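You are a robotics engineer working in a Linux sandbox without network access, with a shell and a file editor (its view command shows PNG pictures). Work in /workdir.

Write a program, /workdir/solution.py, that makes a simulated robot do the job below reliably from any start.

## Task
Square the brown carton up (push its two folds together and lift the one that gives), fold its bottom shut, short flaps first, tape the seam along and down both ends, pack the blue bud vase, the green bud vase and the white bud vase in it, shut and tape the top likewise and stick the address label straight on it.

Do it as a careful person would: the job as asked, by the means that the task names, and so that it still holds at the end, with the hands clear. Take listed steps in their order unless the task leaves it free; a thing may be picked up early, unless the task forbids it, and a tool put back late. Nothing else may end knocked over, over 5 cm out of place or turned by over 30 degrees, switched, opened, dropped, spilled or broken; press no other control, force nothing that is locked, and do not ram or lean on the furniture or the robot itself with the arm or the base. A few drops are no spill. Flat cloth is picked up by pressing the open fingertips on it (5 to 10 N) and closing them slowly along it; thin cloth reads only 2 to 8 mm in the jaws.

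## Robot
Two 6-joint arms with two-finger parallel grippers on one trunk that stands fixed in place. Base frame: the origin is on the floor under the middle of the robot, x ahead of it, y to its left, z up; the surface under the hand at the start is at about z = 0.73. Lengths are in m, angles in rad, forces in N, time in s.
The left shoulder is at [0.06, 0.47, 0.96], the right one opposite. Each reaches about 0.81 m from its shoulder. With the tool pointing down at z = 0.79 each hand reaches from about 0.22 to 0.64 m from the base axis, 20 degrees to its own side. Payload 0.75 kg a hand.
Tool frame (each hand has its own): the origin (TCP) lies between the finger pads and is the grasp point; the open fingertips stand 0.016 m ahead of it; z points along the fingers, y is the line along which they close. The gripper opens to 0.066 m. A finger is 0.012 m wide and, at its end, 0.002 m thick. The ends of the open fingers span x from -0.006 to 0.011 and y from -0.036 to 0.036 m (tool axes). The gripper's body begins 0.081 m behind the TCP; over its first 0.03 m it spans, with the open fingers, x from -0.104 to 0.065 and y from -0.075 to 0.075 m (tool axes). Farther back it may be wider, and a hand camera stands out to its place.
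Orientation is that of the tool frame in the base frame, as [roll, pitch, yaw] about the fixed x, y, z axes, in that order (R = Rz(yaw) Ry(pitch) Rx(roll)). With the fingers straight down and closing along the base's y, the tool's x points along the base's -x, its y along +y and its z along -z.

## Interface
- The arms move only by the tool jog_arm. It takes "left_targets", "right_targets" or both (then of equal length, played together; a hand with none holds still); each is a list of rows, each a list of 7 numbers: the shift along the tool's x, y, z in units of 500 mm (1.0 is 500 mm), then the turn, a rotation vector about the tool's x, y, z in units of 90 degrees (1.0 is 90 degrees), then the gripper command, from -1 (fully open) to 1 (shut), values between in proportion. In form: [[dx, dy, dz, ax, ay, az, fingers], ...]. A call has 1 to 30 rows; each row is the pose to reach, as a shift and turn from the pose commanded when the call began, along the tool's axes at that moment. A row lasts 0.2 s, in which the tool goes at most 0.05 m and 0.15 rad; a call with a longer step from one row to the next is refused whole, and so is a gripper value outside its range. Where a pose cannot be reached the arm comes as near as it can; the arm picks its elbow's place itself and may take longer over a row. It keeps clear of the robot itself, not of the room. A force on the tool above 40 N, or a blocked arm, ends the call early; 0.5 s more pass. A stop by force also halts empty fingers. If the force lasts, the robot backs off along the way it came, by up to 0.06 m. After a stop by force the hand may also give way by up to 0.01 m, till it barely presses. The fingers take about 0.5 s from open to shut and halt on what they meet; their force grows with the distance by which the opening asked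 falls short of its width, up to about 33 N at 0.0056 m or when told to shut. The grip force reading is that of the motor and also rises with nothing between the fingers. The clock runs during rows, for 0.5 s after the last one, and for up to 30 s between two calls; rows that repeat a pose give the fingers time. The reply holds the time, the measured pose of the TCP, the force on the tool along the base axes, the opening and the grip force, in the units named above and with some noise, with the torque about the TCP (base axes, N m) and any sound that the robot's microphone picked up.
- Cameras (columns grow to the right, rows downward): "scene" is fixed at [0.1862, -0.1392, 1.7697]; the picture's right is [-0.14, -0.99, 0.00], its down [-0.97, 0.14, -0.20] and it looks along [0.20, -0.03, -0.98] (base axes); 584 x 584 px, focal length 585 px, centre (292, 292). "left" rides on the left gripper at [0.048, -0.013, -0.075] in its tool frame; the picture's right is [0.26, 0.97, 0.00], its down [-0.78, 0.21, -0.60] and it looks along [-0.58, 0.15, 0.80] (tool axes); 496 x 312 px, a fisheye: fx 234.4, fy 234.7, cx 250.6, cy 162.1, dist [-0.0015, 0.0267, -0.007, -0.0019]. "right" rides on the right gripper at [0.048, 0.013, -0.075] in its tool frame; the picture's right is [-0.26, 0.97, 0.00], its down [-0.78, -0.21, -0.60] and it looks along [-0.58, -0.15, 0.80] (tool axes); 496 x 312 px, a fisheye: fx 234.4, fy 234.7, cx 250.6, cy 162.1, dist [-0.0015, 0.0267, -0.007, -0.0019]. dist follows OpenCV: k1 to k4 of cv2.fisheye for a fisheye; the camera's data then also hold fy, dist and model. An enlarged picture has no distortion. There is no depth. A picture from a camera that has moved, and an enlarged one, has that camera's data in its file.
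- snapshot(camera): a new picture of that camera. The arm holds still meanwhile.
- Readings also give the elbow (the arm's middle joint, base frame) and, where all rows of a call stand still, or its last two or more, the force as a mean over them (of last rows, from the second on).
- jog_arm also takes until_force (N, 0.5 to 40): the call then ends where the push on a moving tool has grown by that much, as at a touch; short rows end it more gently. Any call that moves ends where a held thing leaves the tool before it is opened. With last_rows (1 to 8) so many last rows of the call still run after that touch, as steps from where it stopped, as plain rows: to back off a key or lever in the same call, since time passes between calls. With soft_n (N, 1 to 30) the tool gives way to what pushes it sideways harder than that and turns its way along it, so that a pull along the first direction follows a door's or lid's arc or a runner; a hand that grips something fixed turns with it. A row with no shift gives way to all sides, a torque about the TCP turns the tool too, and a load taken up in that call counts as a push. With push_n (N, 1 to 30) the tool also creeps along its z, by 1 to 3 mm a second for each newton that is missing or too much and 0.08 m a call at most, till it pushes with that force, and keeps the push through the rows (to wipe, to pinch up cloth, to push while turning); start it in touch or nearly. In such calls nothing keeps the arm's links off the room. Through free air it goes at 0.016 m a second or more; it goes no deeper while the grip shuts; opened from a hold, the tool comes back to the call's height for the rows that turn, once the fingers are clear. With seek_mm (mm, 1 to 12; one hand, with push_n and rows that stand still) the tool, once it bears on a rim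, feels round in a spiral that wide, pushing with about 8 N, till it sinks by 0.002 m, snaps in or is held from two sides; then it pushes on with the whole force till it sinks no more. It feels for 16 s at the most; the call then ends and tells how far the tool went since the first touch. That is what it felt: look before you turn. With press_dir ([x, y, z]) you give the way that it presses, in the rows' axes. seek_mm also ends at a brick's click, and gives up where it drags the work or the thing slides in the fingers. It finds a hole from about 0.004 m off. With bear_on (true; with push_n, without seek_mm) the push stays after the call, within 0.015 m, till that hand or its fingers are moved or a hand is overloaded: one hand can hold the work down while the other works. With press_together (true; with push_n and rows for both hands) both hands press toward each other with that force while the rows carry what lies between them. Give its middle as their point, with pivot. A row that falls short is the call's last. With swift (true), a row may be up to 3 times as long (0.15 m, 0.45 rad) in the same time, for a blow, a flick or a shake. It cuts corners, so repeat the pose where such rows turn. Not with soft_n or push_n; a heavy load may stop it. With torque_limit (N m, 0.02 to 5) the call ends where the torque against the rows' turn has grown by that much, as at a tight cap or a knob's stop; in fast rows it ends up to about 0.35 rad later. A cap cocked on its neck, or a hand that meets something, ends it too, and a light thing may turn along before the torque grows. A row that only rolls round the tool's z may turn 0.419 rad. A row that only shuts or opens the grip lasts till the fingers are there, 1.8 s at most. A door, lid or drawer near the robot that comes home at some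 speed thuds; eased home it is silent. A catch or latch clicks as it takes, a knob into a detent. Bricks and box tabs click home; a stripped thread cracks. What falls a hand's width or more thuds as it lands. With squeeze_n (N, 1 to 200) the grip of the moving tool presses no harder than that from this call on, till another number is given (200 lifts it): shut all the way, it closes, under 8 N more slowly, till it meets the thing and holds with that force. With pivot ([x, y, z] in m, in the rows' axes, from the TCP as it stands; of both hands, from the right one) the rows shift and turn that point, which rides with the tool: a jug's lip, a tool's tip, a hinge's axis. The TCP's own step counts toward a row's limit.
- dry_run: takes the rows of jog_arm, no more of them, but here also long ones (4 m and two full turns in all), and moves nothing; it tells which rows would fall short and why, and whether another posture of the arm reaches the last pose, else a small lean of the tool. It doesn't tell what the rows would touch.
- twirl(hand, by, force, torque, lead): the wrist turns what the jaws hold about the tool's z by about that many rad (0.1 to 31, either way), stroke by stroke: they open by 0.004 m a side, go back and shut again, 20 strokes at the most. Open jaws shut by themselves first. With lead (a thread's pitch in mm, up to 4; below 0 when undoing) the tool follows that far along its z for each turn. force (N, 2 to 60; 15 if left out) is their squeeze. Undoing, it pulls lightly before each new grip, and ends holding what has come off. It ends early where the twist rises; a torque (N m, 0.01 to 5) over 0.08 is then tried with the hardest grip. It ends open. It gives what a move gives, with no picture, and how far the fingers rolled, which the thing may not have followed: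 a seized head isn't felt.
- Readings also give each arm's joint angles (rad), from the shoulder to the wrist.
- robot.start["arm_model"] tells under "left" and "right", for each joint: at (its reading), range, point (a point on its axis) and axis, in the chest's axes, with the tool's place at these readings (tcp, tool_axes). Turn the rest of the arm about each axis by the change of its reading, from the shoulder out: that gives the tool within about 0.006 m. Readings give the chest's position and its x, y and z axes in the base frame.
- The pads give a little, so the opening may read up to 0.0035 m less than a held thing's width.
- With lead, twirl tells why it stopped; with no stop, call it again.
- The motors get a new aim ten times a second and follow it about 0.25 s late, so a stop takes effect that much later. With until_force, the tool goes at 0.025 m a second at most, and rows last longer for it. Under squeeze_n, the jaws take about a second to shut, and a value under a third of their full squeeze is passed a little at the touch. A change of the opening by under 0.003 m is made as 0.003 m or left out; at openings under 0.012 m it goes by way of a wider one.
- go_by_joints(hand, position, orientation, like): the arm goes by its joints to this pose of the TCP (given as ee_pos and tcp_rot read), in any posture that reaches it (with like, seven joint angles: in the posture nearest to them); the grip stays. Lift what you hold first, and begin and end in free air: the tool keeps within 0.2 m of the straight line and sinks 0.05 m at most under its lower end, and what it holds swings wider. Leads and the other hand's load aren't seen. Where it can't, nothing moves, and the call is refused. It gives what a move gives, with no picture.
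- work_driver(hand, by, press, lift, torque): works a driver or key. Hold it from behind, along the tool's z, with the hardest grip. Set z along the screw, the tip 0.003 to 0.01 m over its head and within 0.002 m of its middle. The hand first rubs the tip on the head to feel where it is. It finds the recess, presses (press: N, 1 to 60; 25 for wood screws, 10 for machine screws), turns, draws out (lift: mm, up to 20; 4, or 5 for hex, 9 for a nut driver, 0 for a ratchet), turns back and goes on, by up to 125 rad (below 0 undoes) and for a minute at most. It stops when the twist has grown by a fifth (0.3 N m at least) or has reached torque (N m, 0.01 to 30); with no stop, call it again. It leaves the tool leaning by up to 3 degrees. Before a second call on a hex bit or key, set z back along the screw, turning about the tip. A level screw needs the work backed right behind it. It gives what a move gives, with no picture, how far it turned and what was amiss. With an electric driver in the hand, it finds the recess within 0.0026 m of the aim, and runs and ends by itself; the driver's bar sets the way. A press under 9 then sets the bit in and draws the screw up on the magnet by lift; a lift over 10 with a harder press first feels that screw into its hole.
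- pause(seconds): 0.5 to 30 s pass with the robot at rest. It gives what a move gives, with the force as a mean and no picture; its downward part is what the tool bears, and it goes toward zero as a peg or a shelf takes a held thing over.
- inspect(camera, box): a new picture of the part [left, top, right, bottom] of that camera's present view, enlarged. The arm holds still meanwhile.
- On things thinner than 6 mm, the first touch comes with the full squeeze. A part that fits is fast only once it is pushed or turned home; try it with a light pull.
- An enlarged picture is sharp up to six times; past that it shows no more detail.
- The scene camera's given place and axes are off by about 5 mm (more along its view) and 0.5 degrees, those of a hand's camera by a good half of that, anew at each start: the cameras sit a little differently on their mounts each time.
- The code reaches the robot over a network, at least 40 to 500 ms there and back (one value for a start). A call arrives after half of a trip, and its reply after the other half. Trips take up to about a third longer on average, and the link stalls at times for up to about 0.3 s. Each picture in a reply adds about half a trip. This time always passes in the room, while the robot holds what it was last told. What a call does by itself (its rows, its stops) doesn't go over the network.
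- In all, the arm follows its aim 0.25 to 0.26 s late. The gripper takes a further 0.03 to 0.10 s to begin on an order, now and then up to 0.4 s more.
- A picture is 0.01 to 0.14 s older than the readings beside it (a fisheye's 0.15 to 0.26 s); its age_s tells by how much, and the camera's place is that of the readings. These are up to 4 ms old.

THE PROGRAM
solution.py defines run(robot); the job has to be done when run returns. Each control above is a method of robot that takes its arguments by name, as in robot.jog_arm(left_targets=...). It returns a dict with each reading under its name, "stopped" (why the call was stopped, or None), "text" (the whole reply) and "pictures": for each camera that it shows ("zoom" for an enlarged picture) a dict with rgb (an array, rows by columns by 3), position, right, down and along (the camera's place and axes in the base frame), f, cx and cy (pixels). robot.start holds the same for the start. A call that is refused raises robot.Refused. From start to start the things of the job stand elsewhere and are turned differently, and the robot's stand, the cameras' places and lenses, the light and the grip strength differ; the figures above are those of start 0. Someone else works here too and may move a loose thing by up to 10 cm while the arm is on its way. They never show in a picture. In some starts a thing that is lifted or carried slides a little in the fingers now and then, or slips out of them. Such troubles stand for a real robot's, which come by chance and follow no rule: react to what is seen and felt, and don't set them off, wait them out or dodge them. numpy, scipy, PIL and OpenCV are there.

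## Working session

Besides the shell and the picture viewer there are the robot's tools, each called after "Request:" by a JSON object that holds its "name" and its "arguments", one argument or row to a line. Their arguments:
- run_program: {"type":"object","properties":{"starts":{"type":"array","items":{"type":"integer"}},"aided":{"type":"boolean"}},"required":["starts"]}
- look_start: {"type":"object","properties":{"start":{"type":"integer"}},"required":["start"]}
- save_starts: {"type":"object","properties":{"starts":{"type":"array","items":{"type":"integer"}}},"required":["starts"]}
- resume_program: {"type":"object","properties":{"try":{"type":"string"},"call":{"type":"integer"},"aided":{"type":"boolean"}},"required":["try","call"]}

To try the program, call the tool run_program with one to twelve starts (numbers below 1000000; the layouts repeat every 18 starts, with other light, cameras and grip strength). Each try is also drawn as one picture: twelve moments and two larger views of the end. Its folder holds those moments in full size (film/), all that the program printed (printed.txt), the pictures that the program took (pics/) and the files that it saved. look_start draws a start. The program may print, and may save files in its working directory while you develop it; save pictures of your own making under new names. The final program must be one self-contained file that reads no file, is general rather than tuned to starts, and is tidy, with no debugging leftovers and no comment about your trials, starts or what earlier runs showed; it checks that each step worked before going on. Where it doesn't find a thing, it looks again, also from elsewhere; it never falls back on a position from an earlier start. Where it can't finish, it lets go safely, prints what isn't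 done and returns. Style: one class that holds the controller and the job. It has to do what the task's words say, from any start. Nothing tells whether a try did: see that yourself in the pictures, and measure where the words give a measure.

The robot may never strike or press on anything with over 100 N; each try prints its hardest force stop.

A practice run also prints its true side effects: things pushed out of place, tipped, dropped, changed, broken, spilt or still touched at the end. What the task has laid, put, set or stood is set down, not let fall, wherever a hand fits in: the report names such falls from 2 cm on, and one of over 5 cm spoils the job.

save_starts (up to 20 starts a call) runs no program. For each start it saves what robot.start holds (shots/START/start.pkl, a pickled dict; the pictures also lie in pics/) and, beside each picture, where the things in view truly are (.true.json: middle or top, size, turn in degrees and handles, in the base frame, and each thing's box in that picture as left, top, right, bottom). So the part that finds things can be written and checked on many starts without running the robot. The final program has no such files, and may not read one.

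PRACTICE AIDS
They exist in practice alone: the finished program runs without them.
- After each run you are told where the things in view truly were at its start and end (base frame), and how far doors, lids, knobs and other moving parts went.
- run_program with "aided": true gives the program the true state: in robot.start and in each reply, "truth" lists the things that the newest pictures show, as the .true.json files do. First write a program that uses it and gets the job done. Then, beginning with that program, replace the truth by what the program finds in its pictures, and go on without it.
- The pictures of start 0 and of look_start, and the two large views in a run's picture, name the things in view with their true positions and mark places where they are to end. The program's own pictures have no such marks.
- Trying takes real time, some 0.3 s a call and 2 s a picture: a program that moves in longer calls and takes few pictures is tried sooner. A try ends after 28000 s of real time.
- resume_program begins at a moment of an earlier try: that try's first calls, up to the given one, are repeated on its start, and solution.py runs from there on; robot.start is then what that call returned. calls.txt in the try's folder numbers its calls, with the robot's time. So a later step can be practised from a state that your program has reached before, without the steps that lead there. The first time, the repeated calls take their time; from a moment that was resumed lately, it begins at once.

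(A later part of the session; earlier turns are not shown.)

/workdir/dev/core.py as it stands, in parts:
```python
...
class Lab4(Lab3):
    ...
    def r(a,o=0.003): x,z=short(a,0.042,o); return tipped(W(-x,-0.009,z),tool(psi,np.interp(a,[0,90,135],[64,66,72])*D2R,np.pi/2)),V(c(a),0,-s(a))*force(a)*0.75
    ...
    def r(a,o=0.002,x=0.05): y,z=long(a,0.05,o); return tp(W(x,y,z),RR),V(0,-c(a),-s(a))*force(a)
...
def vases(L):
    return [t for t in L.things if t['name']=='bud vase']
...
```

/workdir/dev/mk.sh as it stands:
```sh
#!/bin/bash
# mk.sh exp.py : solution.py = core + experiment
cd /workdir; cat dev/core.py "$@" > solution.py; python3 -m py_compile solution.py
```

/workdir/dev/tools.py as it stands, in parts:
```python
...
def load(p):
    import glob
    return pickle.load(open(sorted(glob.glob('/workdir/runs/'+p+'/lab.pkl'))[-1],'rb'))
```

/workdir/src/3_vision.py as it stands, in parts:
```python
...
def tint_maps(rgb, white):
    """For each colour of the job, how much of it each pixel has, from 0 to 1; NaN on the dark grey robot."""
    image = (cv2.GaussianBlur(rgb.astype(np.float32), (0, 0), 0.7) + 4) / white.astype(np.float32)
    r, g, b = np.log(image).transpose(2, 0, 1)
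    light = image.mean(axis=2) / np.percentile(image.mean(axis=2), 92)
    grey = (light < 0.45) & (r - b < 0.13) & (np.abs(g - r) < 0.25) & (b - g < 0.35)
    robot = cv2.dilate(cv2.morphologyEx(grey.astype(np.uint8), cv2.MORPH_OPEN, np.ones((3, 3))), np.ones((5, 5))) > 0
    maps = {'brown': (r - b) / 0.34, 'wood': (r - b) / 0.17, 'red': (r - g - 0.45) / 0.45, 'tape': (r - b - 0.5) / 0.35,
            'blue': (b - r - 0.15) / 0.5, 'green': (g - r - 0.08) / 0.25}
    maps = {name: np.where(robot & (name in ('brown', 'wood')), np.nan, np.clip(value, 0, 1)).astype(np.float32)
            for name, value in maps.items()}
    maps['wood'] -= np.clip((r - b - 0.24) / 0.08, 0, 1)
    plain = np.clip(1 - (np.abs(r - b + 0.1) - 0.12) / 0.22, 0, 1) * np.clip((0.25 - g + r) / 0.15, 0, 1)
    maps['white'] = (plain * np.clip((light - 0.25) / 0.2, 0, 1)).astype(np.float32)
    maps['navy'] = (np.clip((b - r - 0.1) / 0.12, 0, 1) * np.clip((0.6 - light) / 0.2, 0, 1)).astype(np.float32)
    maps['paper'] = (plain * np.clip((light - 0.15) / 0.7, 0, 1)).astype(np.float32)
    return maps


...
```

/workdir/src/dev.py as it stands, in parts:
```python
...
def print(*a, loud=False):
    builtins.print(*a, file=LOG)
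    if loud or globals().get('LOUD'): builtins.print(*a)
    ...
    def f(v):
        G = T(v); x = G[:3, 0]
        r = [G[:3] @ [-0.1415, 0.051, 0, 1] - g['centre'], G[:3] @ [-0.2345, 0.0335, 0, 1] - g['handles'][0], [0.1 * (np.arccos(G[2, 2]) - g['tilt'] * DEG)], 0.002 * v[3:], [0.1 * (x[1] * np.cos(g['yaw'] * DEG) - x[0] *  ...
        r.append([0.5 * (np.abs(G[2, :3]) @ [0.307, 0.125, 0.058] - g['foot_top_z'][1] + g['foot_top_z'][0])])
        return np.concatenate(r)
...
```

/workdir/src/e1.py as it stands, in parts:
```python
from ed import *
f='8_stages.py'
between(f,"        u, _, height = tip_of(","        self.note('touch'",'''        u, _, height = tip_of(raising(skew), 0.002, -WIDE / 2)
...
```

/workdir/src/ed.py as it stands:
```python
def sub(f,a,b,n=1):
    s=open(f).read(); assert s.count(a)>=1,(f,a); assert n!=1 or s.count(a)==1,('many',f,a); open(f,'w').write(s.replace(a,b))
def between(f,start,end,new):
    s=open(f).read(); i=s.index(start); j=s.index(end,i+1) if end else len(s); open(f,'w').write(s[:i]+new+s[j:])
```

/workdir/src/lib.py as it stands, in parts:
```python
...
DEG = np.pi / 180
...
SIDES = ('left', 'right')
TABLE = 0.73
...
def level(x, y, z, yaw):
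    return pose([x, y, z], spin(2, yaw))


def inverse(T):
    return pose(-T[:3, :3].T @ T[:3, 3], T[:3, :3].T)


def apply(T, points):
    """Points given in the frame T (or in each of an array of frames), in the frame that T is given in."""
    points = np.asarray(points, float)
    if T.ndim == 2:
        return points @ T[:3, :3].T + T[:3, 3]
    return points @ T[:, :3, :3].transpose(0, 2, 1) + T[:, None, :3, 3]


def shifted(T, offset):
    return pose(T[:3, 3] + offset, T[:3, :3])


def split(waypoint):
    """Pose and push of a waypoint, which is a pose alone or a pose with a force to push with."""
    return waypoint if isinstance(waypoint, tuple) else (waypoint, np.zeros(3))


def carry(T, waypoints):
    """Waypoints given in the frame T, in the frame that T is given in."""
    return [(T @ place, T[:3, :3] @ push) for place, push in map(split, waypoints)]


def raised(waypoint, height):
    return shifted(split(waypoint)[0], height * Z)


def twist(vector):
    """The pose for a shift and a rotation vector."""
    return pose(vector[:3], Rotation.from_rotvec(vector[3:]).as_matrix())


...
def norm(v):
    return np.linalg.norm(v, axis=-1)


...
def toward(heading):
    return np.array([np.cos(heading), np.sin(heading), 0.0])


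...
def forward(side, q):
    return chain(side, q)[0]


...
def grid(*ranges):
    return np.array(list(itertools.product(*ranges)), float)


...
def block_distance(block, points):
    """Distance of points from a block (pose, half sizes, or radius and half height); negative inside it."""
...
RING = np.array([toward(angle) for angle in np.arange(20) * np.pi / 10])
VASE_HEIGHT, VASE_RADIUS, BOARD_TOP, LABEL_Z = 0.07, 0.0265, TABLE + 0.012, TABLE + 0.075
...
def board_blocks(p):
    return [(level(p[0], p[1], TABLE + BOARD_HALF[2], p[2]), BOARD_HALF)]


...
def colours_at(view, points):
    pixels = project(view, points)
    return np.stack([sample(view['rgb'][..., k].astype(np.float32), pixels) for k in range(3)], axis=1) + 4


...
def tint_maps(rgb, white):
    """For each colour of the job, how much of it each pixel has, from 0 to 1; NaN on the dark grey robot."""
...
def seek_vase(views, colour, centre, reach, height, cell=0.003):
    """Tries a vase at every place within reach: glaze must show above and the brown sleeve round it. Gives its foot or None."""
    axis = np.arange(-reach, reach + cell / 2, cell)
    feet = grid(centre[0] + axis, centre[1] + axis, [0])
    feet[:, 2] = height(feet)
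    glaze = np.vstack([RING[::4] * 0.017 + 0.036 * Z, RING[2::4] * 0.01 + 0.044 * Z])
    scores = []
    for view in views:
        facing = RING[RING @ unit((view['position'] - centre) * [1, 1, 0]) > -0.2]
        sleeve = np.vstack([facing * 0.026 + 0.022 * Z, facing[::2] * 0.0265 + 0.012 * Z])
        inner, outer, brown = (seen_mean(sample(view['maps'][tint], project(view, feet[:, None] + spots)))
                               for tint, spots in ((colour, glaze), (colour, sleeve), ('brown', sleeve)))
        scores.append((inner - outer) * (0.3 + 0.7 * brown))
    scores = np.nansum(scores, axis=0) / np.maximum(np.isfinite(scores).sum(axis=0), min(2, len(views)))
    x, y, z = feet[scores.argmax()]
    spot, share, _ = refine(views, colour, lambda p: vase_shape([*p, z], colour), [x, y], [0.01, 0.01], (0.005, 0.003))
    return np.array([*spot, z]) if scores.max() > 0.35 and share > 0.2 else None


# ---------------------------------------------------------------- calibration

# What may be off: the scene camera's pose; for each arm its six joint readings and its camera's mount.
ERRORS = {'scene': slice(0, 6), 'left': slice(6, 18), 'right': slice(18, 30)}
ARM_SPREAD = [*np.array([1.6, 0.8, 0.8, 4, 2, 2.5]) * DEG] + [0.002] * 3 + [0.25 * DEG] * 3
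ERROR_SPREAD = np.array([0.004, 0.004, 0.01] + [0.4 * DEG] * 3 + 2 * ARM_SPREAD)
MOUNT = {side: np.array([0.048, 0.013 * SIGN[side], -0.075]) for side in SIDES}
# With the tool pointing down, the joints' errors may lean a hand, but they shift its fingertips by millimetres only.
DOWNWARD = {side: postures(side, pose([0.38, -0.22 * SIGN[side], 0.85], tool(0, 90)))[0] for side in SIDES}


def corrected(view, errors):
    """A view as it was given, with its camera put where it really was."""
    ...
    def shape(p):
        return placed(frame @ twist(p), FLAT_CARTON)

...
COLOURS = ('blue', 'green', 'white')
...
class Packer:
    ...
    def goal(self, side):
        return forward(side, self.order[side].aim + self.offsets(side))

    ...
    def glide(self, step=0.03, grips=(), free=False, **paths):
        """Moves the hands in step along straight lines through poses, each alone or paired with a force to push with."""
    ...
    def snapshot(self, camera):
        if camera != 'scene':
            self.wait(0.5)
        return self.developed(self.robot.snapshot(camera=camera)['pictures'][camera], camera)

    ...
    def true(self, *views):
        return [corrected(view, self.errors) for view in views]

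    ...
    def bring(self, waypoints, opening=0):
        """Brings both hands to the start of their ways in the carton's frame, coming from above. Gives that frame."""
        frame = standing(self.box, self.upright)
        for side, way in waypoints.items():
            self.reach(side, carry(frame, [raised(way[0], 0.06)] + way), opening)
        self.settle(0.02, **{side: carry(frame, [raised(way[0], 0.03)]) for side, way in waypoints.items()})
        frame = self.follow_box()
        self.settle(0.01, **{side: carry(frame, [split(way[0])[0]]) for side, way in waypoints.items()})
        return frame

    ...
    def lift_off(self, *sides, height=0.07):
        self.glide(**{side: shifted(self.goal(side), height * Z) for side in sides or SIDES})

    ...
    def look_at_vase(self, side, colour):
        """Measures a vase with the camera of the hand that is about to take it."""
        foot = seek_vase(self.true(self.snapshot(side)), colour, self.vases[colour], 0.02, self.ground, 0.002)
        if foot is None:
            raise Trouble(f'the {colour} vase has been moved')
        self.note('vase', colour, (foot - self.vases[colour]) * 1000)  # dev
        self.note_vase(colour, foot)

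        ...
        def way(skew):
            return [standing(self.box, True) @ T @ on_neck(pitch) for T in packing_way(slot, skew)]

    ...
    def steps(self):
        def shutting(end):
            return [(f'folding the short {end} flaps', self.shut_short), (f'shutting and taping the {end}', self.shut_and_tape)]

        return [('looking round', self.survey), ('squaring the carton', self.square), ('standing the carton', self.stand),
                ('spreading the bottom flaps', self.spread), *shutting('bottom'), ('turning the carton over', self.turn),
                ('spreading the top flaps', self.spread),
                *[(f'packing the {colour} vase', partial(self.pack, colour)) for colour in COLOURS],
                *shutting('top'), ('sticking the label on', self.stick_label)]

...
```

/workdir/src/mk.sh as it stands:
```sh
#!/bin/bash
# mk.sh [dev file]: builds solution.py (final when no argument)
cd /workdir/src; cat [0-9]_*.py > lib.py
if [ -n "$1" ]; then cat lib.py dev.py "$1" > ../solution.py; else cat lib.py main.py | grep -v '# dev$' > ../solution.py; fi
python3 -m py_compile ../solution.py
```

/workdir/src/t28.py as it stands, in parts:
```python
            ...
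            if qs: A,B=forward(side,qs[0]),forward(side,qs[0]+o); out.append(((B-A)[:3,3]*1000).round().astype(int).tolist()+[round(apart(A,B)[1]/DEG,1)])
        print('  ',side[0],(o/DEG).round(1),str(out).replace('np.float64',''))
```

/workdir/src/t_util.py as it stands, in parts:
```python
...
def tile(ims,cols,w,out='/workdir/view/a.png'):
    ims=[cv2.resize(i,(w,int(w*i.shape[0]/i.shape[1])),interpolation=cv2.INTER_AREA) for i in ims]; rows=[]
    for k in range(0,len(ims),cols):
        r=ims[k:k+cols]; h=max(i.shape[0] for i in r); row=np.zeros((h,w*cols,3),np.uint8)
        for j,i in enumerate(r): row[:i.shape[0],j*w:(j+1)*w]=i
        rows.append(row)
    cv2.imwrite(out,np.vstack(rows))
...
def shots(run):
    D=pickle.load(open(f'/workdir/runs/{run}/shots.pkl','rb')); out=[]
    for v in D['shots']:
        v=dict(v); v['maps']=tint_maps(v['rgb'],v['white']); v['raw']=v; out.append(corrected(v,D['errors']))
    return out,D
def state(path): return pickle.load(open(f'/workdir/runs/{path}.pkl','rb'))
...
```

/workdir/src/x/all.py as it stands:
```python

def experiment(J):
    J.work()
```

View /workdir/view/a.png

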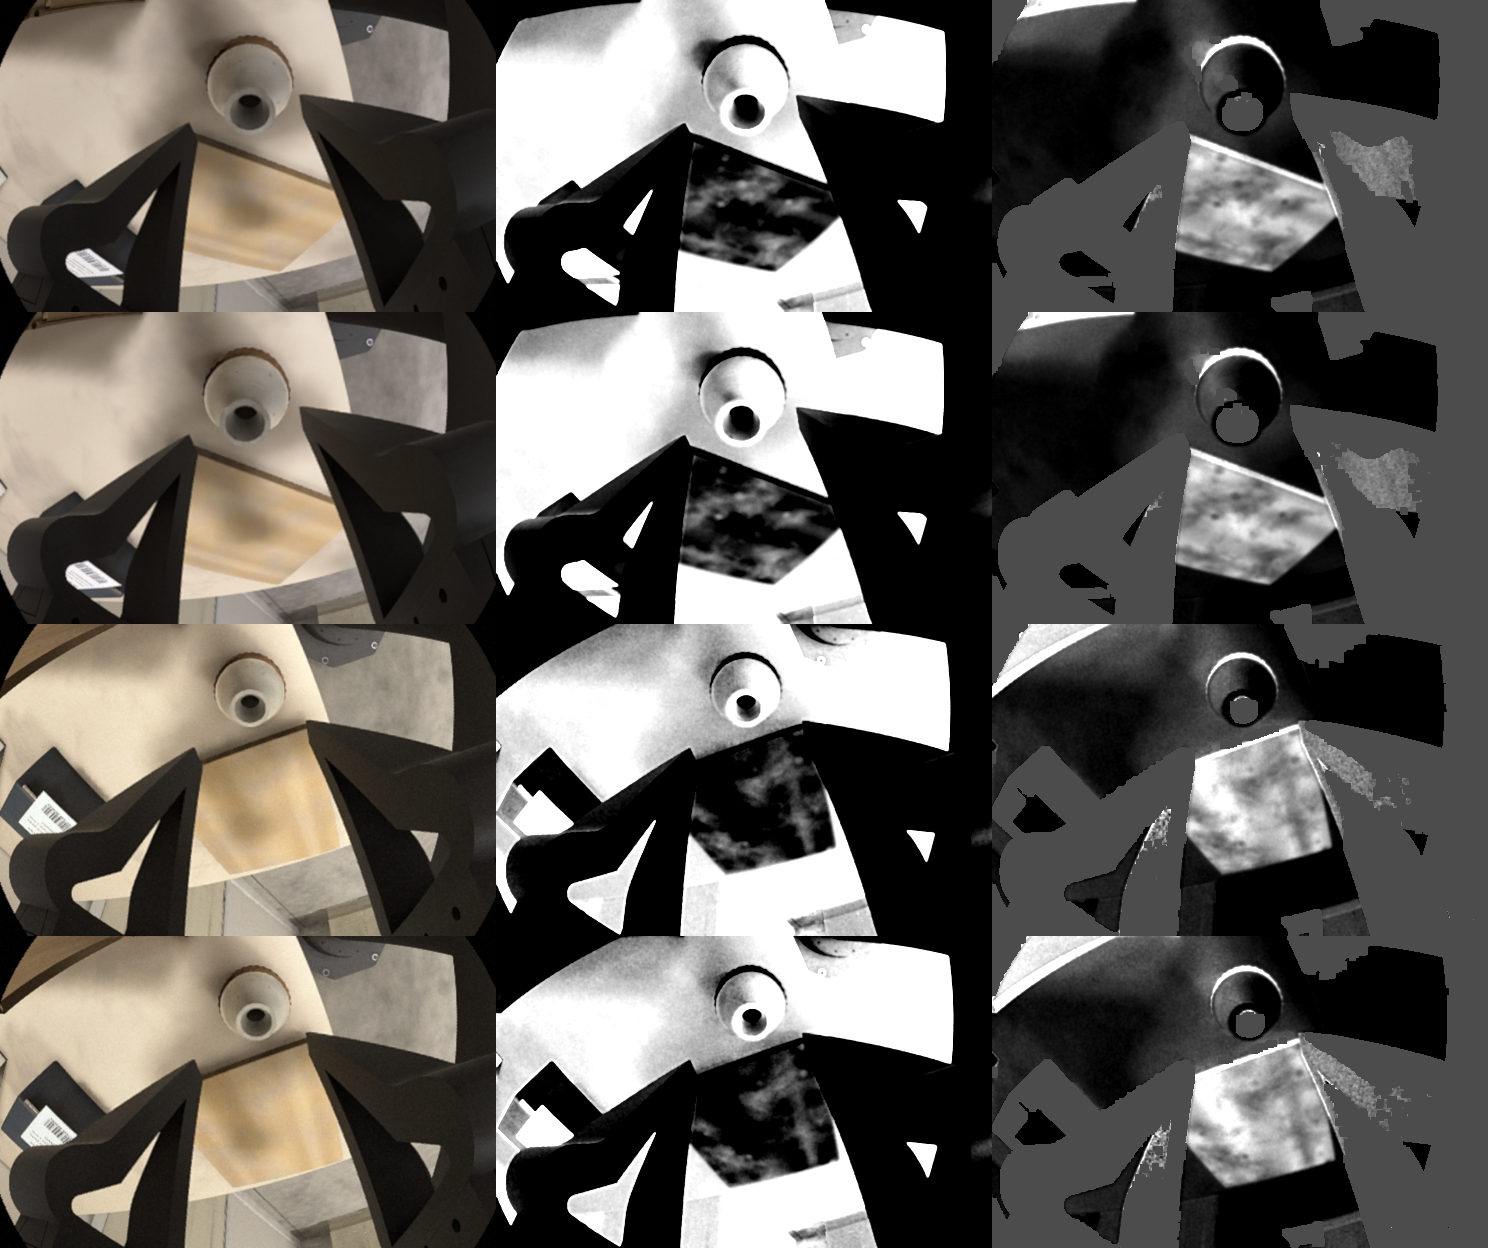

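```bash
cd /workdir/src; cat > t35.py <<'E'
from t_util import *
import os
out=[]
for run in ['093_start3006','093_start3007','093_start3010','100_start3020','100_start3021','100_start3022','100_start3023']:
    V,D=shots(run)
    for v in V:
        if v['camera']=='scene' or not v['tag'].startswith('packing'): continue
        T=forward(v['camera'],v['q']+D['errors'][ERRORS[v['camera']]][:6])
        for t in v['truth']:
            if t['name']=='bud vase':
                foot=np.array(t['centre'])-0.035*Z
                if norm(foot+0.0635*Z-T[:3,3])<0.075:
                    w={k:x for k,x in v.items() if k not in('raw','truth','maps')}; out.append((run,v['tag'].split()[2],foot,w))
pickle.dump(out,open('near.pkl','wb')); print(len(out))
R=np.array([toward(a) for a in np.arange(48)*np.pi/24])
def contrast(v,feet,r,z,d=0.0008):
    a,b=(np.log(colours_at(v,(feet[:,None]+R*(r+s)+z*Z).reshape(-1,3))).reshape(len(feet),-1,3) for s in(-d,d))
    return np.nanmean(np.minimum(norm(a-b),0.3),axis=1)
rs=np.arange(0.003,0.031,0.0005); zs=np.arange(0,0.076,0.002)
M={c:np.zeros((len(zs),len(rs))) for c in ('blue','green','white')}; n={c:0 for c in M}
for run,c,foot,v in out:
    ax=np.arange(-0.01,0.0101,0.0005); feet=foot+grid(ax,ax,[0])
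    s=contrast(v,feet,0.0115,0.07)+contrast(v,feet,0.026,0.025); f=feet[s.argmax()]
    M[c]+=np.array([[contrast(v,f[None],r,z)[0] for r in rs] for z in zs]); n[c]+=1
ims=[cv2.resize(cv2.applyColorMap((M[c][::-1]/n[c]/0.3*255).astype(np.uint8),cv2.COLORMAP_JET),None,fx=9,fy=9,interpolation=cv2.INTER_NEAREST) for c in M]
cv2.imwrite('/workdir/view/a.png',np.hstack(ims))
from scipy.ndimage import maximum_filter
for c in M:
    A=M[c]/n[c]; print(c,n[c],[(round(rs[j]*1000,1),round(zs[i]*1000),round(A[i,j],2)) for i,j in zip(*np.nonzero((A==maximum_filter(A,5))&(A>0.12)))])
E
python3 t35.py 2>&1 | sed 's/np.float64//g'
```

```text
(no output)
```

View /workdir/view/a.png

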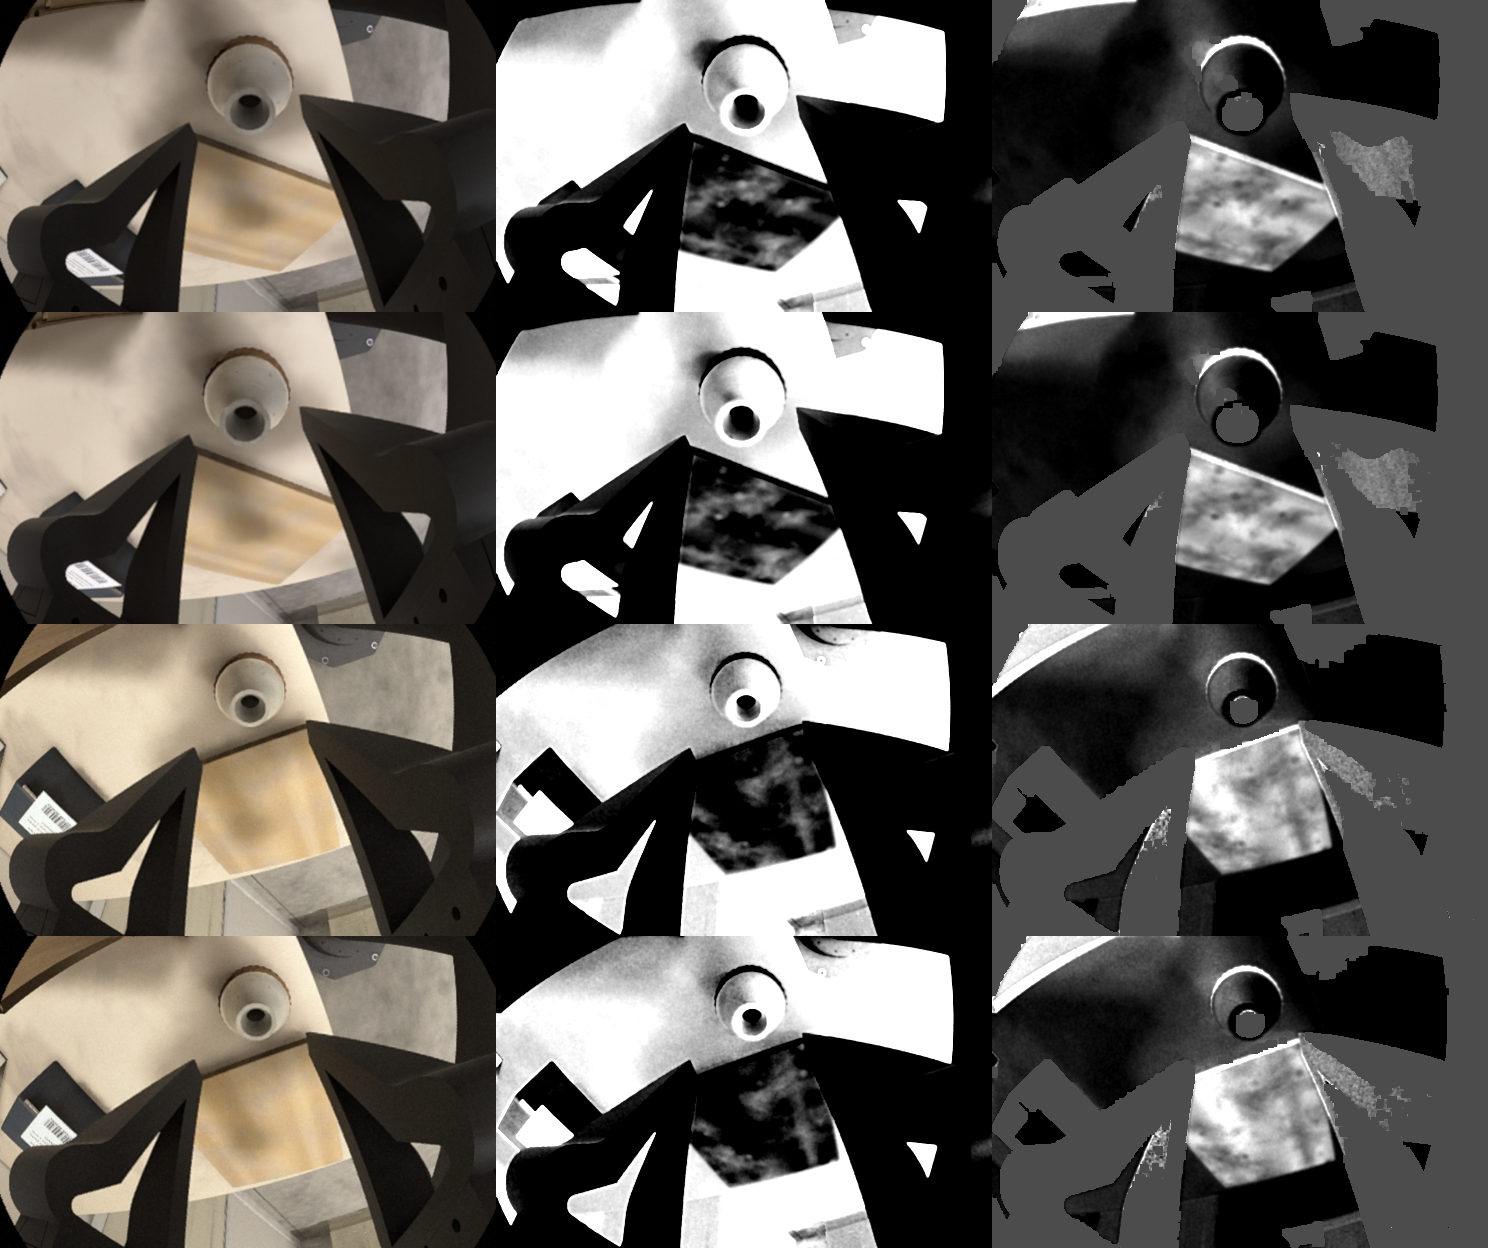

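```bash
cd /workdir/src; free -g | head -2; cat >> t_util.py <<'E'
def light(run):
    D=pickle.load(open(f'/workdir/runs/{run}/shots.pkl','rb'))
    return [corrected(v,D['errors']) for v in D['shots']],D
def mapped(v): return dict(v,maps=tint_maps(v['rgb'],v['white']))
E
sed -i 's/V,D=shots(run)/V,D=light(run)/' t35.py; python3 t35.py 2>&1 | sed 's/np.float64//g'; echo rc $?
```

```text
               total        used        free      shared  buff/cache   available
Mem:               3           0           3           0           0           3
61
blue 22 [((28.0), 10, (0.19)), ((25.5), 32, (0.25)), ((5.0), 60, (0.25)), ((8.5), 70, (0.3)), ((11.5), 70, (0.29))]
green 16 [((28.5), 14, (0.18)), ((25.0), 30, (0.23)), ((5.0), 62, (0.25)), ((8.5), 70, (0.29)), ((11.5), 70, (0.28))]
white 23 [((26.0), 28, (0.22)), ((4.5), 58, (0.24)), ((8.5), 68, (0.26))]
rc 0
```

```bash
cd /workdir/src; python3 - <<'E'
from ed import *
sub('3_vision.py',"""    return np.array([*spot, z]) if scores.max() > 0.35 and share > 0.2 else None
""","""    return np.array([*spot, z]) if scores.max() > 0.35 and share > 0.2 else None


def vase_below(view, foot):
    \"\"\"A vase that a hand looks into from close above, by its round edges: throat, lip and sleeve. Gives its foot or None.\"\"\"
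    edges = ((0.005, 0.0605), (0.0085, 0.07), (0.0115, 0.07), (0.0255, 0.03))
    rings = [np.vstack([RING * (radius + side) + height * Z for radius, height in edges]) for side in (-0.0008, 0.0008)]
    for cell in (0.001, 0.0002):
        feet = foot + cell * grid(range(-18, 19), range(-18, 19), [0])
        inner, outer = (np.log(colours_at(view, np.vstack(feet[:, None] + ring))) for ring in rings)
        scores = np.nan_to_num(np.minimum(norm(inner - outer), 0.4)).reshape(len(feet), -1).mean(axis=1)
        foot = feet[scores.argmax()]
    return foot if scores.max() > 0.2 else None
""")
E
./mk.sh x/all.py; cat > t36.py <<'E'
from t_util import *
import lib,inspect
src=inspect.getsource(vase_below).replace("foot if scores.max() > 0.2 else None","foot,scores.max()"); exec(src)
for run,c,foot,v in pickle.load(open('near.pkl','rb')):
    f,s=vase_below(v,foot); v=mapped(v); old=seek_vase([v],c,foot,0.02,lambda p:foot[2],0.002)
    fake=max(vase_below(v,foot+0.05*toward(a))[1] for a in (0,1.5,3,4.5))
    print(run[-4:],v['call'],v['camera'][0],c,'%.2f fake %.2f'%(s,fake),((f-foot)*1000)[:2].round(1),None if old is None else ((f-old)*1000)[:2].round(1))
E
python3 t36.py | awk '{printf "%s | ", $0; if (NR%2==0) print ""}'
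```

```text
3006 483 r blue 0.36 fake 0.18 [ 1.8 -2.2] [0.7 0.1] | 3006 486 r blue 0.36 fake 0.21 [ 1.8 -3. ] [ 0.9 -0.5] | 
3006 524 r green 0.32 fake 0.19 [ 2.4 -2.4] [-1.2  0.2] | 3006 527 r green 0.35 fake 0.20 [ 3.4 -3. ] [0.3 0.3] | 
3006 563 r white 0.35 fake 0.18 [ 2.8 -1.6] [ 0.2 -0.3] | 3006 566 r white 0.33 fake 0.22 [ 2.6 -1.8] [0.2 0.3] | 
3007 529 l blue 0.35 fake 0.16 [0.8 0.6] [ 1.4 -0.3] | 3007 532 l blue 0.36 fake 0.19 [0.6 0.6] [ 1.4 -0.5] | 
3007 549 r blue 0.37 fake 0.18 [-0.4  3.2] [0.5 0.1] | 3007 552 r blue 0.35 fake 0.22 [-1.   3.6] [-0.2  1.1] | 
3007 591 r green 0.33 fake 0.20 [-1.   4.8] [0.1 1.4] | 3007 594 r green 0.33 fake 0.19 [-1.  4.] [0.1 0.3] | 
3007 630 l white 0.29 fake 0.15 [0.6 0.2] [-0.  -0.3] | 3007 633 l white 0.32 fake 0.16 [0.2 0.8] [ 0.1 -0.5] | 
3007 647 r white 0.30 fake 0.19 [-0.2  1.8] [ 0.1 -0.6] | 3007 650 r white 0.31 fake 0.22 [-0.6  2.2] [-0.1 -0.2] | 
3010 491 r blue 0.35 fake 0.20 [0.6 0.4] [ 1.  -0.2] | 3010 494 r blue 0.36 fake 0.19 [-0.2  0.6] [ 0.2 -0. ] | 
3010 533 r green 0.35 fake 0.18 [0. 0.] [0.8 0.3] | 3010 536 r green 0.36 fake 0.19 [-0.2  0. ] [0.5 0.2] | 
3010 573 r white 0.34 fake 0.17 [-0.2 -1.2] [-0.1 -0.4] | 3010 576 r white 0.34 fake 0.21 [ 0.  -0.6] [0. 0.] | 
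3020 537 r blue 0.33 fake 0.18 [-3.4  1.2] [-0.2  0.3] | 3020 540 r blue 0.34 fake 0.20 [-4.2  0.2] [-0.9 -0.2] | 
3020 578 r green 0.33 fake 0.21 [-3.  1.] [0.  1.3] | 3020 581 r green 0.33 fake 0.19 [-3.2  1. ] [-0.2  1.9] | 
3020 617 l white 0.32 fake 0.17 [-2.   1.4] [ 0.1 -0.1] | 3020 620 l white 0.33 fake 0.21 [-1.4  0.8] [ 0.4 -0.8] | 
3020 635 r white 0.31 fake 0.18 [-3.  3.] [0.1 0.2] | 3020 638 r white 0.32 fake 0.22 [-4.   2.6] [0.1 0.9] | 
3021 553 l blue 0.37 fake 0.19 [10.4 -5.2] [ 1.4 -0.3] | 3021 556 l blue 0.37 fake 0.19 [10.4 -5.2] [ 1.8 -1. ] | 
3021 572 r blue 0.33 fake 0.15 [ 5.6 -0.4] [ 2.  -0.4] | 3021 575 r blue 0.31 fake 0.18 [1.6 0.4] [-1.2  0.7] | 
3021 613 r green 0.30 fake 0.16 [ 7.2 -5.2] [-2. -0.] | 3021 616 r green 0.31 fake 0.17 [ 7.  -6.8] [-2.3 -2. ] | 
3021 652 l white 0.30 fake 0.16 [ 8.2 -4.6] [ 0.3 -0.5] | 3021 655 l white 0.30 fake 0.18 [ 8.  -4.6] [ 0.6 -0.6] | 
3021 669 r white 0.32 fake 0.16 [ 7.2 -2.8] [ 0.2 -1.6] | 3021 672 r white 0.32 fake 0.19 [ 6.8 -2.4] [ 0.3 -0.1] | 
3022 505 l blue 0.36 fake 0.16 [2.8 2.2] [ 0.8 -0.4] | 3022 508 l blue 0.35 fake 0.18 [3.2 2. ] [ 1.4 -1.2] | 
3022 524 r blue 0.36 fake 0.17 [8.4 4.2] [0.6 0.7] | 3022 527 r blue 0.37 fake 0.18 [7.  4.4] [-0.6  0.9] | 
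3022 566 r green 0.32 fake 0.18 [7.2 4.6] [0.3 0.8] | 3022 569 r green 0.31 fake 0.20 [7.  3.6] [0.1 0.3] | 
3022 605 l white 0.30 fake 0.15 [3.2 2.6] [ 0.5 -0.8] | 3022 608 l white 0.29 fake 0.14 [2.8 3.2] [ 0.3 -0.5] | 
3022 622 r white 0.33 fake 0.18 [8.4 3.4] [ 0.  -0.6] | 3022 625 r white 0.31 fake 0.20 [7.8 3. ] None | 
3023 536 l blue 0.38 fake 0.16 [ 5.2 -0.4] [ 1.2 -0.6] | 3023 539 l blue 0.37 fake 0.19 [ 5.  -0.6] [ 1.1 -0.9] | 
3023 553 r blue 0.37 fake 0.19 [ 3.2 -1.2] [ 0.9 -0.7] | 3023 556 r blue 0.36 fake 0.20 [ 3.  -1.6] [ 1.1 -1.1] | 
3023 599 l green 0.35 fake 0.16 [ 6.  -0.4] [ 0.8 -0.3] | 3023 602 l green 0.35 fake 0.15 [ 5.8 -0.4] [ 1.2 -0.5] | 
3023 617 r green 0.35 fake 0.18 [ 3.4 -1.8] [ 1.  -0.3] | 3023 620 r green 0.35 fake 0.19 [ 3.  -2.2] [ 0.6 -0.6] | 
3023 662 l white 0.34 fake 0.18 [ 5.  -1.2] [ 0.4 -0.1] | 3023 665 l white 0.32 fake 0.18 [ 4.8 -1.2] [ 0.4 -0.5] | 
3023 679 r white 0.33 fake 0.19 [ 2.  -1.2] None | 
```

```bash
cd /workdir/src; python3 - <<'E'
from ed import *
sub('3_vision.py',"scores.max() > 0.2 else None","scores.max() > 0.25 else None")
sub('8_stages.py',"foot = seek_vase(self.true(self.snapshot(side)), colour, self.vases[colour], 0.02, self.ground, 0.002)","foot = vase_below(*self.true(self.snapshot(side)), self.vases[colour])")
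sub('1_base.py','''def twist(vector):''','''def above(waypoint, height):
    """The pose from which a hand comes to a waypoint: higher, and back the way that it points."""
    T = split(waypoint)[0]
    return shifted(T, height * (Z - 0.6 * T[:3, 2] * [1, 1, 0]))


def twist(vector):''')
sub('8_stages.py',"[raised(way[0], 0.06)] + way","[above(way[0], 0.06)] + way")
sub('8_stages.py',"carry(frame, [raised(way[0], 0.03)])","carry(frame, [above(way[0], 0.03)])")
sub('8_stages.py',"        self.glide(**{side: shifted(self.goal(side), height * Z) for side in sides or SIDES})","        self.glide(**{side: shifted(self.goal(side), height * Z) for side in sides or SIDES})")
E
grep -n "lift_off" *.py | grep -v lib.py; cat ../dev/lay.py | head -40
```

```text
8_stages.py:138:    def lift_off(self, *sides, height=0.07):
8_stages.py:150:        self.lift_off()
8_stages.py:175:        self.lift_off('right')
8_stages.py:419:        self.lift_off(side)
8_stages.py:454:        self.lift_off('right', height=0.08)
8_stages.py:504:        self.lift_off('right')
import json,glob,sys,numpy as np,cv2
sys.path.insert(0,'/workdir/dev')
from core import *
def things(s):
    out={}; vs=[]
    for f in glob.glob(f'/workdir/shots/{s}/pics/*.true.json'):
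        for t in json.load(open(f))['things']:
            if t['name']=='bud vase':
                if not any(np.allclose(t['centre'],v['centre'],atol=0.003) for v in vs): vs.append(t)
            else: out[t['name']]=t
    out['vases']=vs
    if 'brown carton' not in out:
        w=out['brown carton left wall']; ax=np.array(w['axis']); yaw=np.degrees(np.arctan2(ax[0],-ax[1])); 
        b=out['brown carton back wall']; d=np.array(b['pivot'])-w['pivot']; yaw=np.degrees(np.arctan2(d[1],d[0]))
        out['brown carton']=dict(centre=list(np.round(np.array(b['pivot'])-rz(np.radians(yaw))@[0.2294,0,0],3)),yaw=round(yaw))
    return out
if __name__=='__main__':
    ims=[]
    for s in range(18):
        T=things(s); S=300
        im=np.full((190,345,3),255,np.uint8)
        px=lambda p:(int((0.4-p[1])*S),int((0.8-p[0])*S))
        def rect(c,yaw,x0,x1,y0,y1,col):
            R=rz(np.radians(yaw))[:2,:2]
            cv2.polylines(im,[np.array([px(np.array(c[:2])+R@p) for p in([x0,y0],[x1,y0],[x1,y1],[x0,y1])])],True,col,1,cv2.LINE_AA)
        for r in(0.6,0.73): cv2.circle(im,px((0.06,0.47)),int(r*S),(255,180,180),1,cv2.LINE_AA)
        cv2.circle(im,px((0.06,-0.47)),int(0.6*S),(180,180,255),1,cv2.LINE_AA)
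        c=T['brown carton']; rect(c['centre'],c['yaw'],-0.1,0.23,-0.113,0.113,(0,90,160)); rect(c['centre'],c['yaw'],-0.1,0.1,-0.048,0.048,(0,90,160))
        for n in('vase board','label feeder','red tape gun'):
            if n in T: t=T[n]; rect(t['centre'],t['yaw'],-t['size'][0]/2,t['size'][0]/2,-t['size'][1]/2,t['size'][1]/2,(0,0,0))
        for v in T['vases']: cv2.circle(im,px(v['centre']),8,(0,140,0),1,cv2.LINE_AA)
        cv2.putText(im,str(s),(5,20),0,0.6,(0,0,0),2); cv2.rectangle(im,(0,0),(344,189),(200,200,200),1)
        ims.append(im)
        A=np.array(c['centre'])+rz(np.radians(c['yaw']))@[-0.1,0,0]
        print(s,'carton',c['centre'][:2],c['yaw'],'A dist to Lsh %.3f'%np.hypot(A[0]-.06,A[1]-.47),'nearest vase to A %.3f'%min([np.hypot(*(A-v['centre'])[:2]) for v in T['vases']] or [9]),len(T['vases']),sorted(k for k in T if 'carton' not in k))
    cv2.imwrite('/workdir/view/a.png',np.vstack([np.hstack(ims[i:i+3]) for i in range(0,18,3)]))
```

```bash
cd /workdir/src; nproc; cat > t37.py <<'E'
from t_util import *
L=[]
for s in range(3006,3024):
    run=('093' if s<3012 else '096' if s<3018 else '100')+f'_start{s}'
    d=state(run+'/m1'); tube=(d['tube'] if d.get('tube') is not None else d['flat'])[:3]
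    B=level(*d['board'][:2],0,d['board'][2])
    L.append(dict(flat=np.array(tube),board=d['board'],label=d['label'],gun=d['gun'],vases={c:f for c,f in d['vases'].items()}))
    k=[1,1,1/DEG]
    print(s%18,*[(np.array(L[-1][n])*k).round(2) for n in('flat','board','label','gun')],[(apply(inverse(B),f)[:2]*1000).round().astype(int).tolist() for f in d['vases'].values()], (d['errors'][6:12]/DEG).round().astype(int),(d['errors'][18:24]/DEG).round().astype(int))
pickle.dump(L,open('layouts.pkl','wb'))
E
python3 t37.py
```

```text
2
0 [  0.41  -0.3  -92.37] [ 0.36  0.01 88.83] [ 0.54 -0.05 15.56] [  0.57  -0.69 -17.34] [[-48, -43], [48, -35], [-5, 43]] [ 0  0  0  2 -1 -3] [ 0  0 -1  0  1 -2]
1 [   0.43   -0.26 -123.33] [ 0.39  0.14 93.8 ] [  0.56   0.   -13.34] [  0.64  -0.61 -16.83] [[49, 44], [-48, 37], [5, -43]] [ 2  0 -1 -5  1  3] [ 1  0  0 -3 -1  3]
2 [  0.48  -0.27 -89.33] [ 0.42  0.05 87.9 ] [0.59 0.07 1.13] [ 0.65 -0.53 11.89] [[48, 43], [-49, 35], [5, -43]] [ 1  0  0 -3  0  2] [ 1  0  0 -4  1  2]
3 [   0.47   -0.32 -108.78] [ 0.41 -0.01 70.71] [  0.6    0.01 -19.36] [  0.61  -0.65 -10.32] [[47, 44], [-49, 36], [5, -42]] [-2  0  0  4 -1  0] [ 0  0  0  0 -2 -3]
4 [   0.44   -0.34 -112.95] [ 0.4  -0.02  8.28] [ 0.58 -0.05 29.19] [ 0.62 -0.67  3.77] [[47, 43], [-49, 35], [5, -43]] [ 0  0 -1  0  2  2] [ 0  0  0 -1  1  1]
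5 [  0.4   -0.2  -97.61] [  0.41   0.17 163.95] [ 0.57  0.16 -3.81] [  0.58  -0.52 -17.31] [[-46, -41], [50, -31], [-4, 47]] [-2  0  0  5 -2  2] [-2  0  0 -1 -1  2]
6 [  0.49  -0.25 -99.04] [  0.37   0.07 152.18] [0.54 0.1  2.15] [  0.56  -0.59 -10.63] [[-47, -42], [-46, -44], [-5, 43]] [ 0  0  0 -1  0  0] [ 0  0 -1  2 -1 -1]
7 [   0.37   -0.31 -108.29] [ 0.38  0.03 98.25] [ 0.54 -0.05  3.78] [ 0.58 -0.66  9.74] [[-48, -43], [48, -35], [-4, 42]] [ 0  0  0  2 -2 -2] [ 0  0  0 -2  1 -4]
8 [  0.41  -0.19 -81.97] [ 0.37  0.16 74.14] [ 0.53  0.1  -0.12] [ 0.57 -0.53  9.65] [[47, 43], [-49, 35], [5, -43]] [ 0  0  0 -1  1 -2] [-1  0  0  2  2  1]
9 [   0.44   -0.14 -104.93] [0.36 0.19 0.94] [ 0.55  0.2  -0.18] [ 0.59 -0.44 -3.62] [[47, 43], [48, 45], [4, -44]] [ 0  0  0  0  2 -1] [0 0 0 1 1 1]
10 [  0.39  -0.24 -77.78] [  0.35   0.15 173.24] [ 0.51  0.05 -0.25] [ 0.56 -0.52 17.99] [[-47, -43], [-48, -42], [-5, 43]] [ 0  0  0  1 -2  0] [ 0  0 -1  1  0 -4]
11 [  0.41  -0.39 -62.89] [ 0.33  0.06 86.61] [ 0.48 -0.06  9.22] [ 0.57 -0.67 22.52] [[-49, -43], [-50, -42], [-6, 43]] [-1  0  0  3  0  0] [-1  0  0  2  1 -3]
12 [  0.41  -0.33 -46.09] [ 0.32  0.04 82.31] [ 0.49 -0.09 -1.95] [ 0.51 -0.73 -8.9 ] [[-49, -44], [47, -36], [-6, 42]] [ 1  0  0 -4 -1  1] [-1 -1  0  3 -1  3]
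13 [  0.44  -0.24 -97.52] [  0.37   0.08 106.71] [0.53 0.01 5.56] [  0.57  -0.67 -12.81] [[47, 43], [-48, 35], [4, -43]] [ 0  0  0 -2  1 -1] [ 1  0 -1 -1 -1  2]
14 [  0.49  -0.27 -85.39] [ 0.37  0.03 81.12] [ 0.54  0.09 31.1 ] [ 0.57 -0.58 -9.29] [[47, 44], [-48, 36], [4, -43]] [-1  0  0  1  1 -4] [-1  0  0  3  1  3]
15 [  0.44  -0.29 -91.53] [0.35 0.09 6.97] [ 0.5   0.04 -6.29] [ 0.55 -0.59 -1.91] [[48, 45], [-49, 36], [4, -43]] [ 1 -1  1  0 -5  1] [-2  0 -1  4  1  1]
16 [   0.43   -0.16 -124.19] [  0.38   0.17 133.2 ] [0.56 0.11 2.29] [ 0.59 -0.52  3.73] [[51, 44], [-46, 36], [7, -43]] [-2  0  0  3  1  1] [-1  0 -1  3 -2 -1]
17 [  0.5   -0.31 -77.26] [ 0.4   0.16 86.1 ] [0.59 0.02 2.33] [ 0.63 -0.59  5.04] [[-47, -43], [49, -35], [-4, 42]] [ 0  0  0  0 -2  0] [ 1  0  0 -3 -1 -1]
```

```bash
cd /workdir/src; python3 - <<'E'
from ed import *
sub('3_vision.py',"'green': (g - r - 0.08) / 0.25}","'green': np.minimum(g - r - 0.08, g - b + 0.15) / 0.25}")
E
./mk.sh x/all.py; cat > t38.py <<'E'
from t_util import *
import inspect
exec(inspect.getsource(seek_vase).replace("np.array([*spot, z]) if scores.max() > 0.35 and share > 0.2 else None","np.array([*spot, z]),scores.max(),share,scores[norm(feet[:,:2]-[x,y])>0.03].max()"))
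L=pickle.load(open('layouts.pkl','rb'))
for s in range(3006,3024):
    run=('093' if s<3012 else '096' if s<3018 else '100')+f'_start{s}'
    V,D=light(run); V=[v for v in V if v['tag']=='looking round']
    k=[i for i,v in enumerate(V) if v['camera']=='scene' and V[min(i+1,len(V)-1)]['camera']=='left'][1]
    W=[mapped(v) for v in V[k:k+2]]; board=L[s%18]['board']
    def ground(p): return np.where(block_distance(board_blocks(board)[0], p*[1,1,0]+BOARD_TOP*Z)<0.001,BOARD_TOP,TABLE)
    T=[np.array(t['centre'][:2]) for v in W for t in v['truth'] if t['name']=='bud vase']; r=[]
    for c in COLOURS:
        f,sc,sh,second=seek_vase(W,c,np.array([*board[:2],BOARD_TOP]),0.2,ground); L[s%18]['vases'][c]=f
        r.append('%s d%2.0f s%.2f/%.2f sh%.2f'%(c[0],1000*min(norm(f[:2]-t) for t in T),sc,second,sh))
    print(s%18,*r,'min gap %.0f'%(1000*min(norm(a-b) for a,b in itertools.combinations(L[s%18]['vases'].values(),2))),sep=' | ')
    del V,D
pickle.dump(L,open('layouts.pkl','wb'))
E
python3 t38.py
```

```text
0 | b d 4 s0.92/0.28 sh0.95 | g d 4 s0.92/0.21 sh1.00 | w d 4 s0.92/0.28 sh0.86 | min gap 94
1 | b d 2 s0.80/0.14 sh0.98 | g d 2 s0.87/0.21 sh0.66 | w d 1 s0.87/0.40 sh0.49 | min gap 94
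2 | b d 2 s0.89/0.17 sh0.71 | g d 4 s0.92/0.20 sh0.70 | w d 3 s0.86/0.38 sh0.63 | min gap 95
3 | b d 6 s0.94/0.19 sh0.94 | g d 6 s0.93/0.20 sh0.75 | w d 5 s0.84/0.39 sh0.58 | min gap 94
4 | b d 4 s0.92/0.30 sh0.99 | g d 4 s0.92/0.24 sh0.88 | w d 3 s0.81/0.33 sh0.74 | min gap 94
5 | b d 7 s0.93/0.30 sh0.85 | g d 6 s0.92/0.21 sh0.83 | w d 6 s0.91/0.40 sh0.89 | min gap 94
6 | b d 4 s0.96/0.23 sh0.99 | g d 4 s0.90/0.15 sh0.95 | w d 4 s0.91/0.32 sh0.66 | min gap 94
7 | b d 5 s0.96/0.21 sh0.96 | g d 6 s0.99/0.18 sh0.93 | w d 5 s0.96/0.40 sh0.87 | min gap 94
8 | b d 3 s0.70/0.21 sh0.89 | g d 5 s0.86/0.13 sh0.91 | w d 4 s0.94/0.43 sh0.66 | min gap 95
9 | b d 3 s0.87/0.25 sh0.95 | g d 5 s0.44/0.07 sh0.73 | w d 4 s0.83/0.30 sh0.72 | min gap 96
10 | b d 9 s0.88/0.25 sh0.99 | g d10 s0.49/0.12 sh0.90 | w d 9 s0.87/0.31 sh0.77 | min gap 95
11 | b d 4 s0.93/0.26 sh1.00 | g d 3 s0.89/0.26 sh0.95 | w d 3 s0.70/0.31 sh0.75 | min gap 95
12 | b d 3 s0.97/0.40 sh0.83 | g d 3 s0.89/0.29 sh0.72 | w d 2 s0.73/0.40 sh0.66 | min gap 94
13 | b d 1 s0.87/0.18 sh0.86 | g d 1 s0.93/0.18 sh0.75 | w d 2 s0.86/0.43 sh0.70 | min gap 95
14 | b d 1 s0.93/0.14 sh0.96 | g d 2 s0.91/0.11 sh0.71 | w d 1 s0.94/0.31 sh0.58 | min gap 95
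15 | b d11 s0.87/0.27 sh0.83 | g d 9 s0.91/0.18 sh0.93 | w d10 s0.94/0.32 sh0.64 | min gap 95
16 | b d 4 s0.82/0.14 sh0.89 | g d 5 s0.90/0.28 sh0.90 | w d 5 s0.89/0.55 sh0.73 | min gap 95
17 | b d 4 s0.97/0.36 sh0.95 | g d 5 s0.96/0.41 sh0.84 | w d 5 s0.46/0.33 sh0.78 | min gap 94
```

```bash
cd /workdir/src; cat > t39.py <<'E'
from t_util import *
ims=[]
for s,c in ((3015,'green'),(3016,'green'),(3022,'white'),(3023,'white')):
    run=('093' if s<3012 else '096' if s<3018 else '100')+f'_start{s}'
    V,D=light(run); V=[v for v in V if v['tag']=='looking round']
    k=[i for i,v in enumerate(V) if v['camera']=='scene' and V[min(i+1,len(V)-1)]['camera']=='left'][1]
    for v in V[k:k+2]:
        v=mapped(v); print(s,v['white'])
        for im in (np.ascontiguousarray(v['rgb'][:,:,::-1]),cv2.cvtColor((np.nan_to_num(v['maps'][c])*255).astype(np.uint8),cv2.COLOR_GRAY2BGR)):
            if v['camera']=='scene': h=im.shape[0]; im=im[int(.19*h):int(.82*h)]
            ims.append(im)
tile(ims,4,380)
E
python3 t39.py
```

```text
3015 [1.058 0.994 0.948]
3015 [1.065 0.994 0.943]
3016 [1.089 0.994 0.917]
3016 [1.077 0.997 0.927]
3022 [1.111 1.005 0.884]
3022 [1.062 1.014 0.925]
3023 [1.105 1.005 0.889]
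3023 [1.102 1.016 0.882]
```

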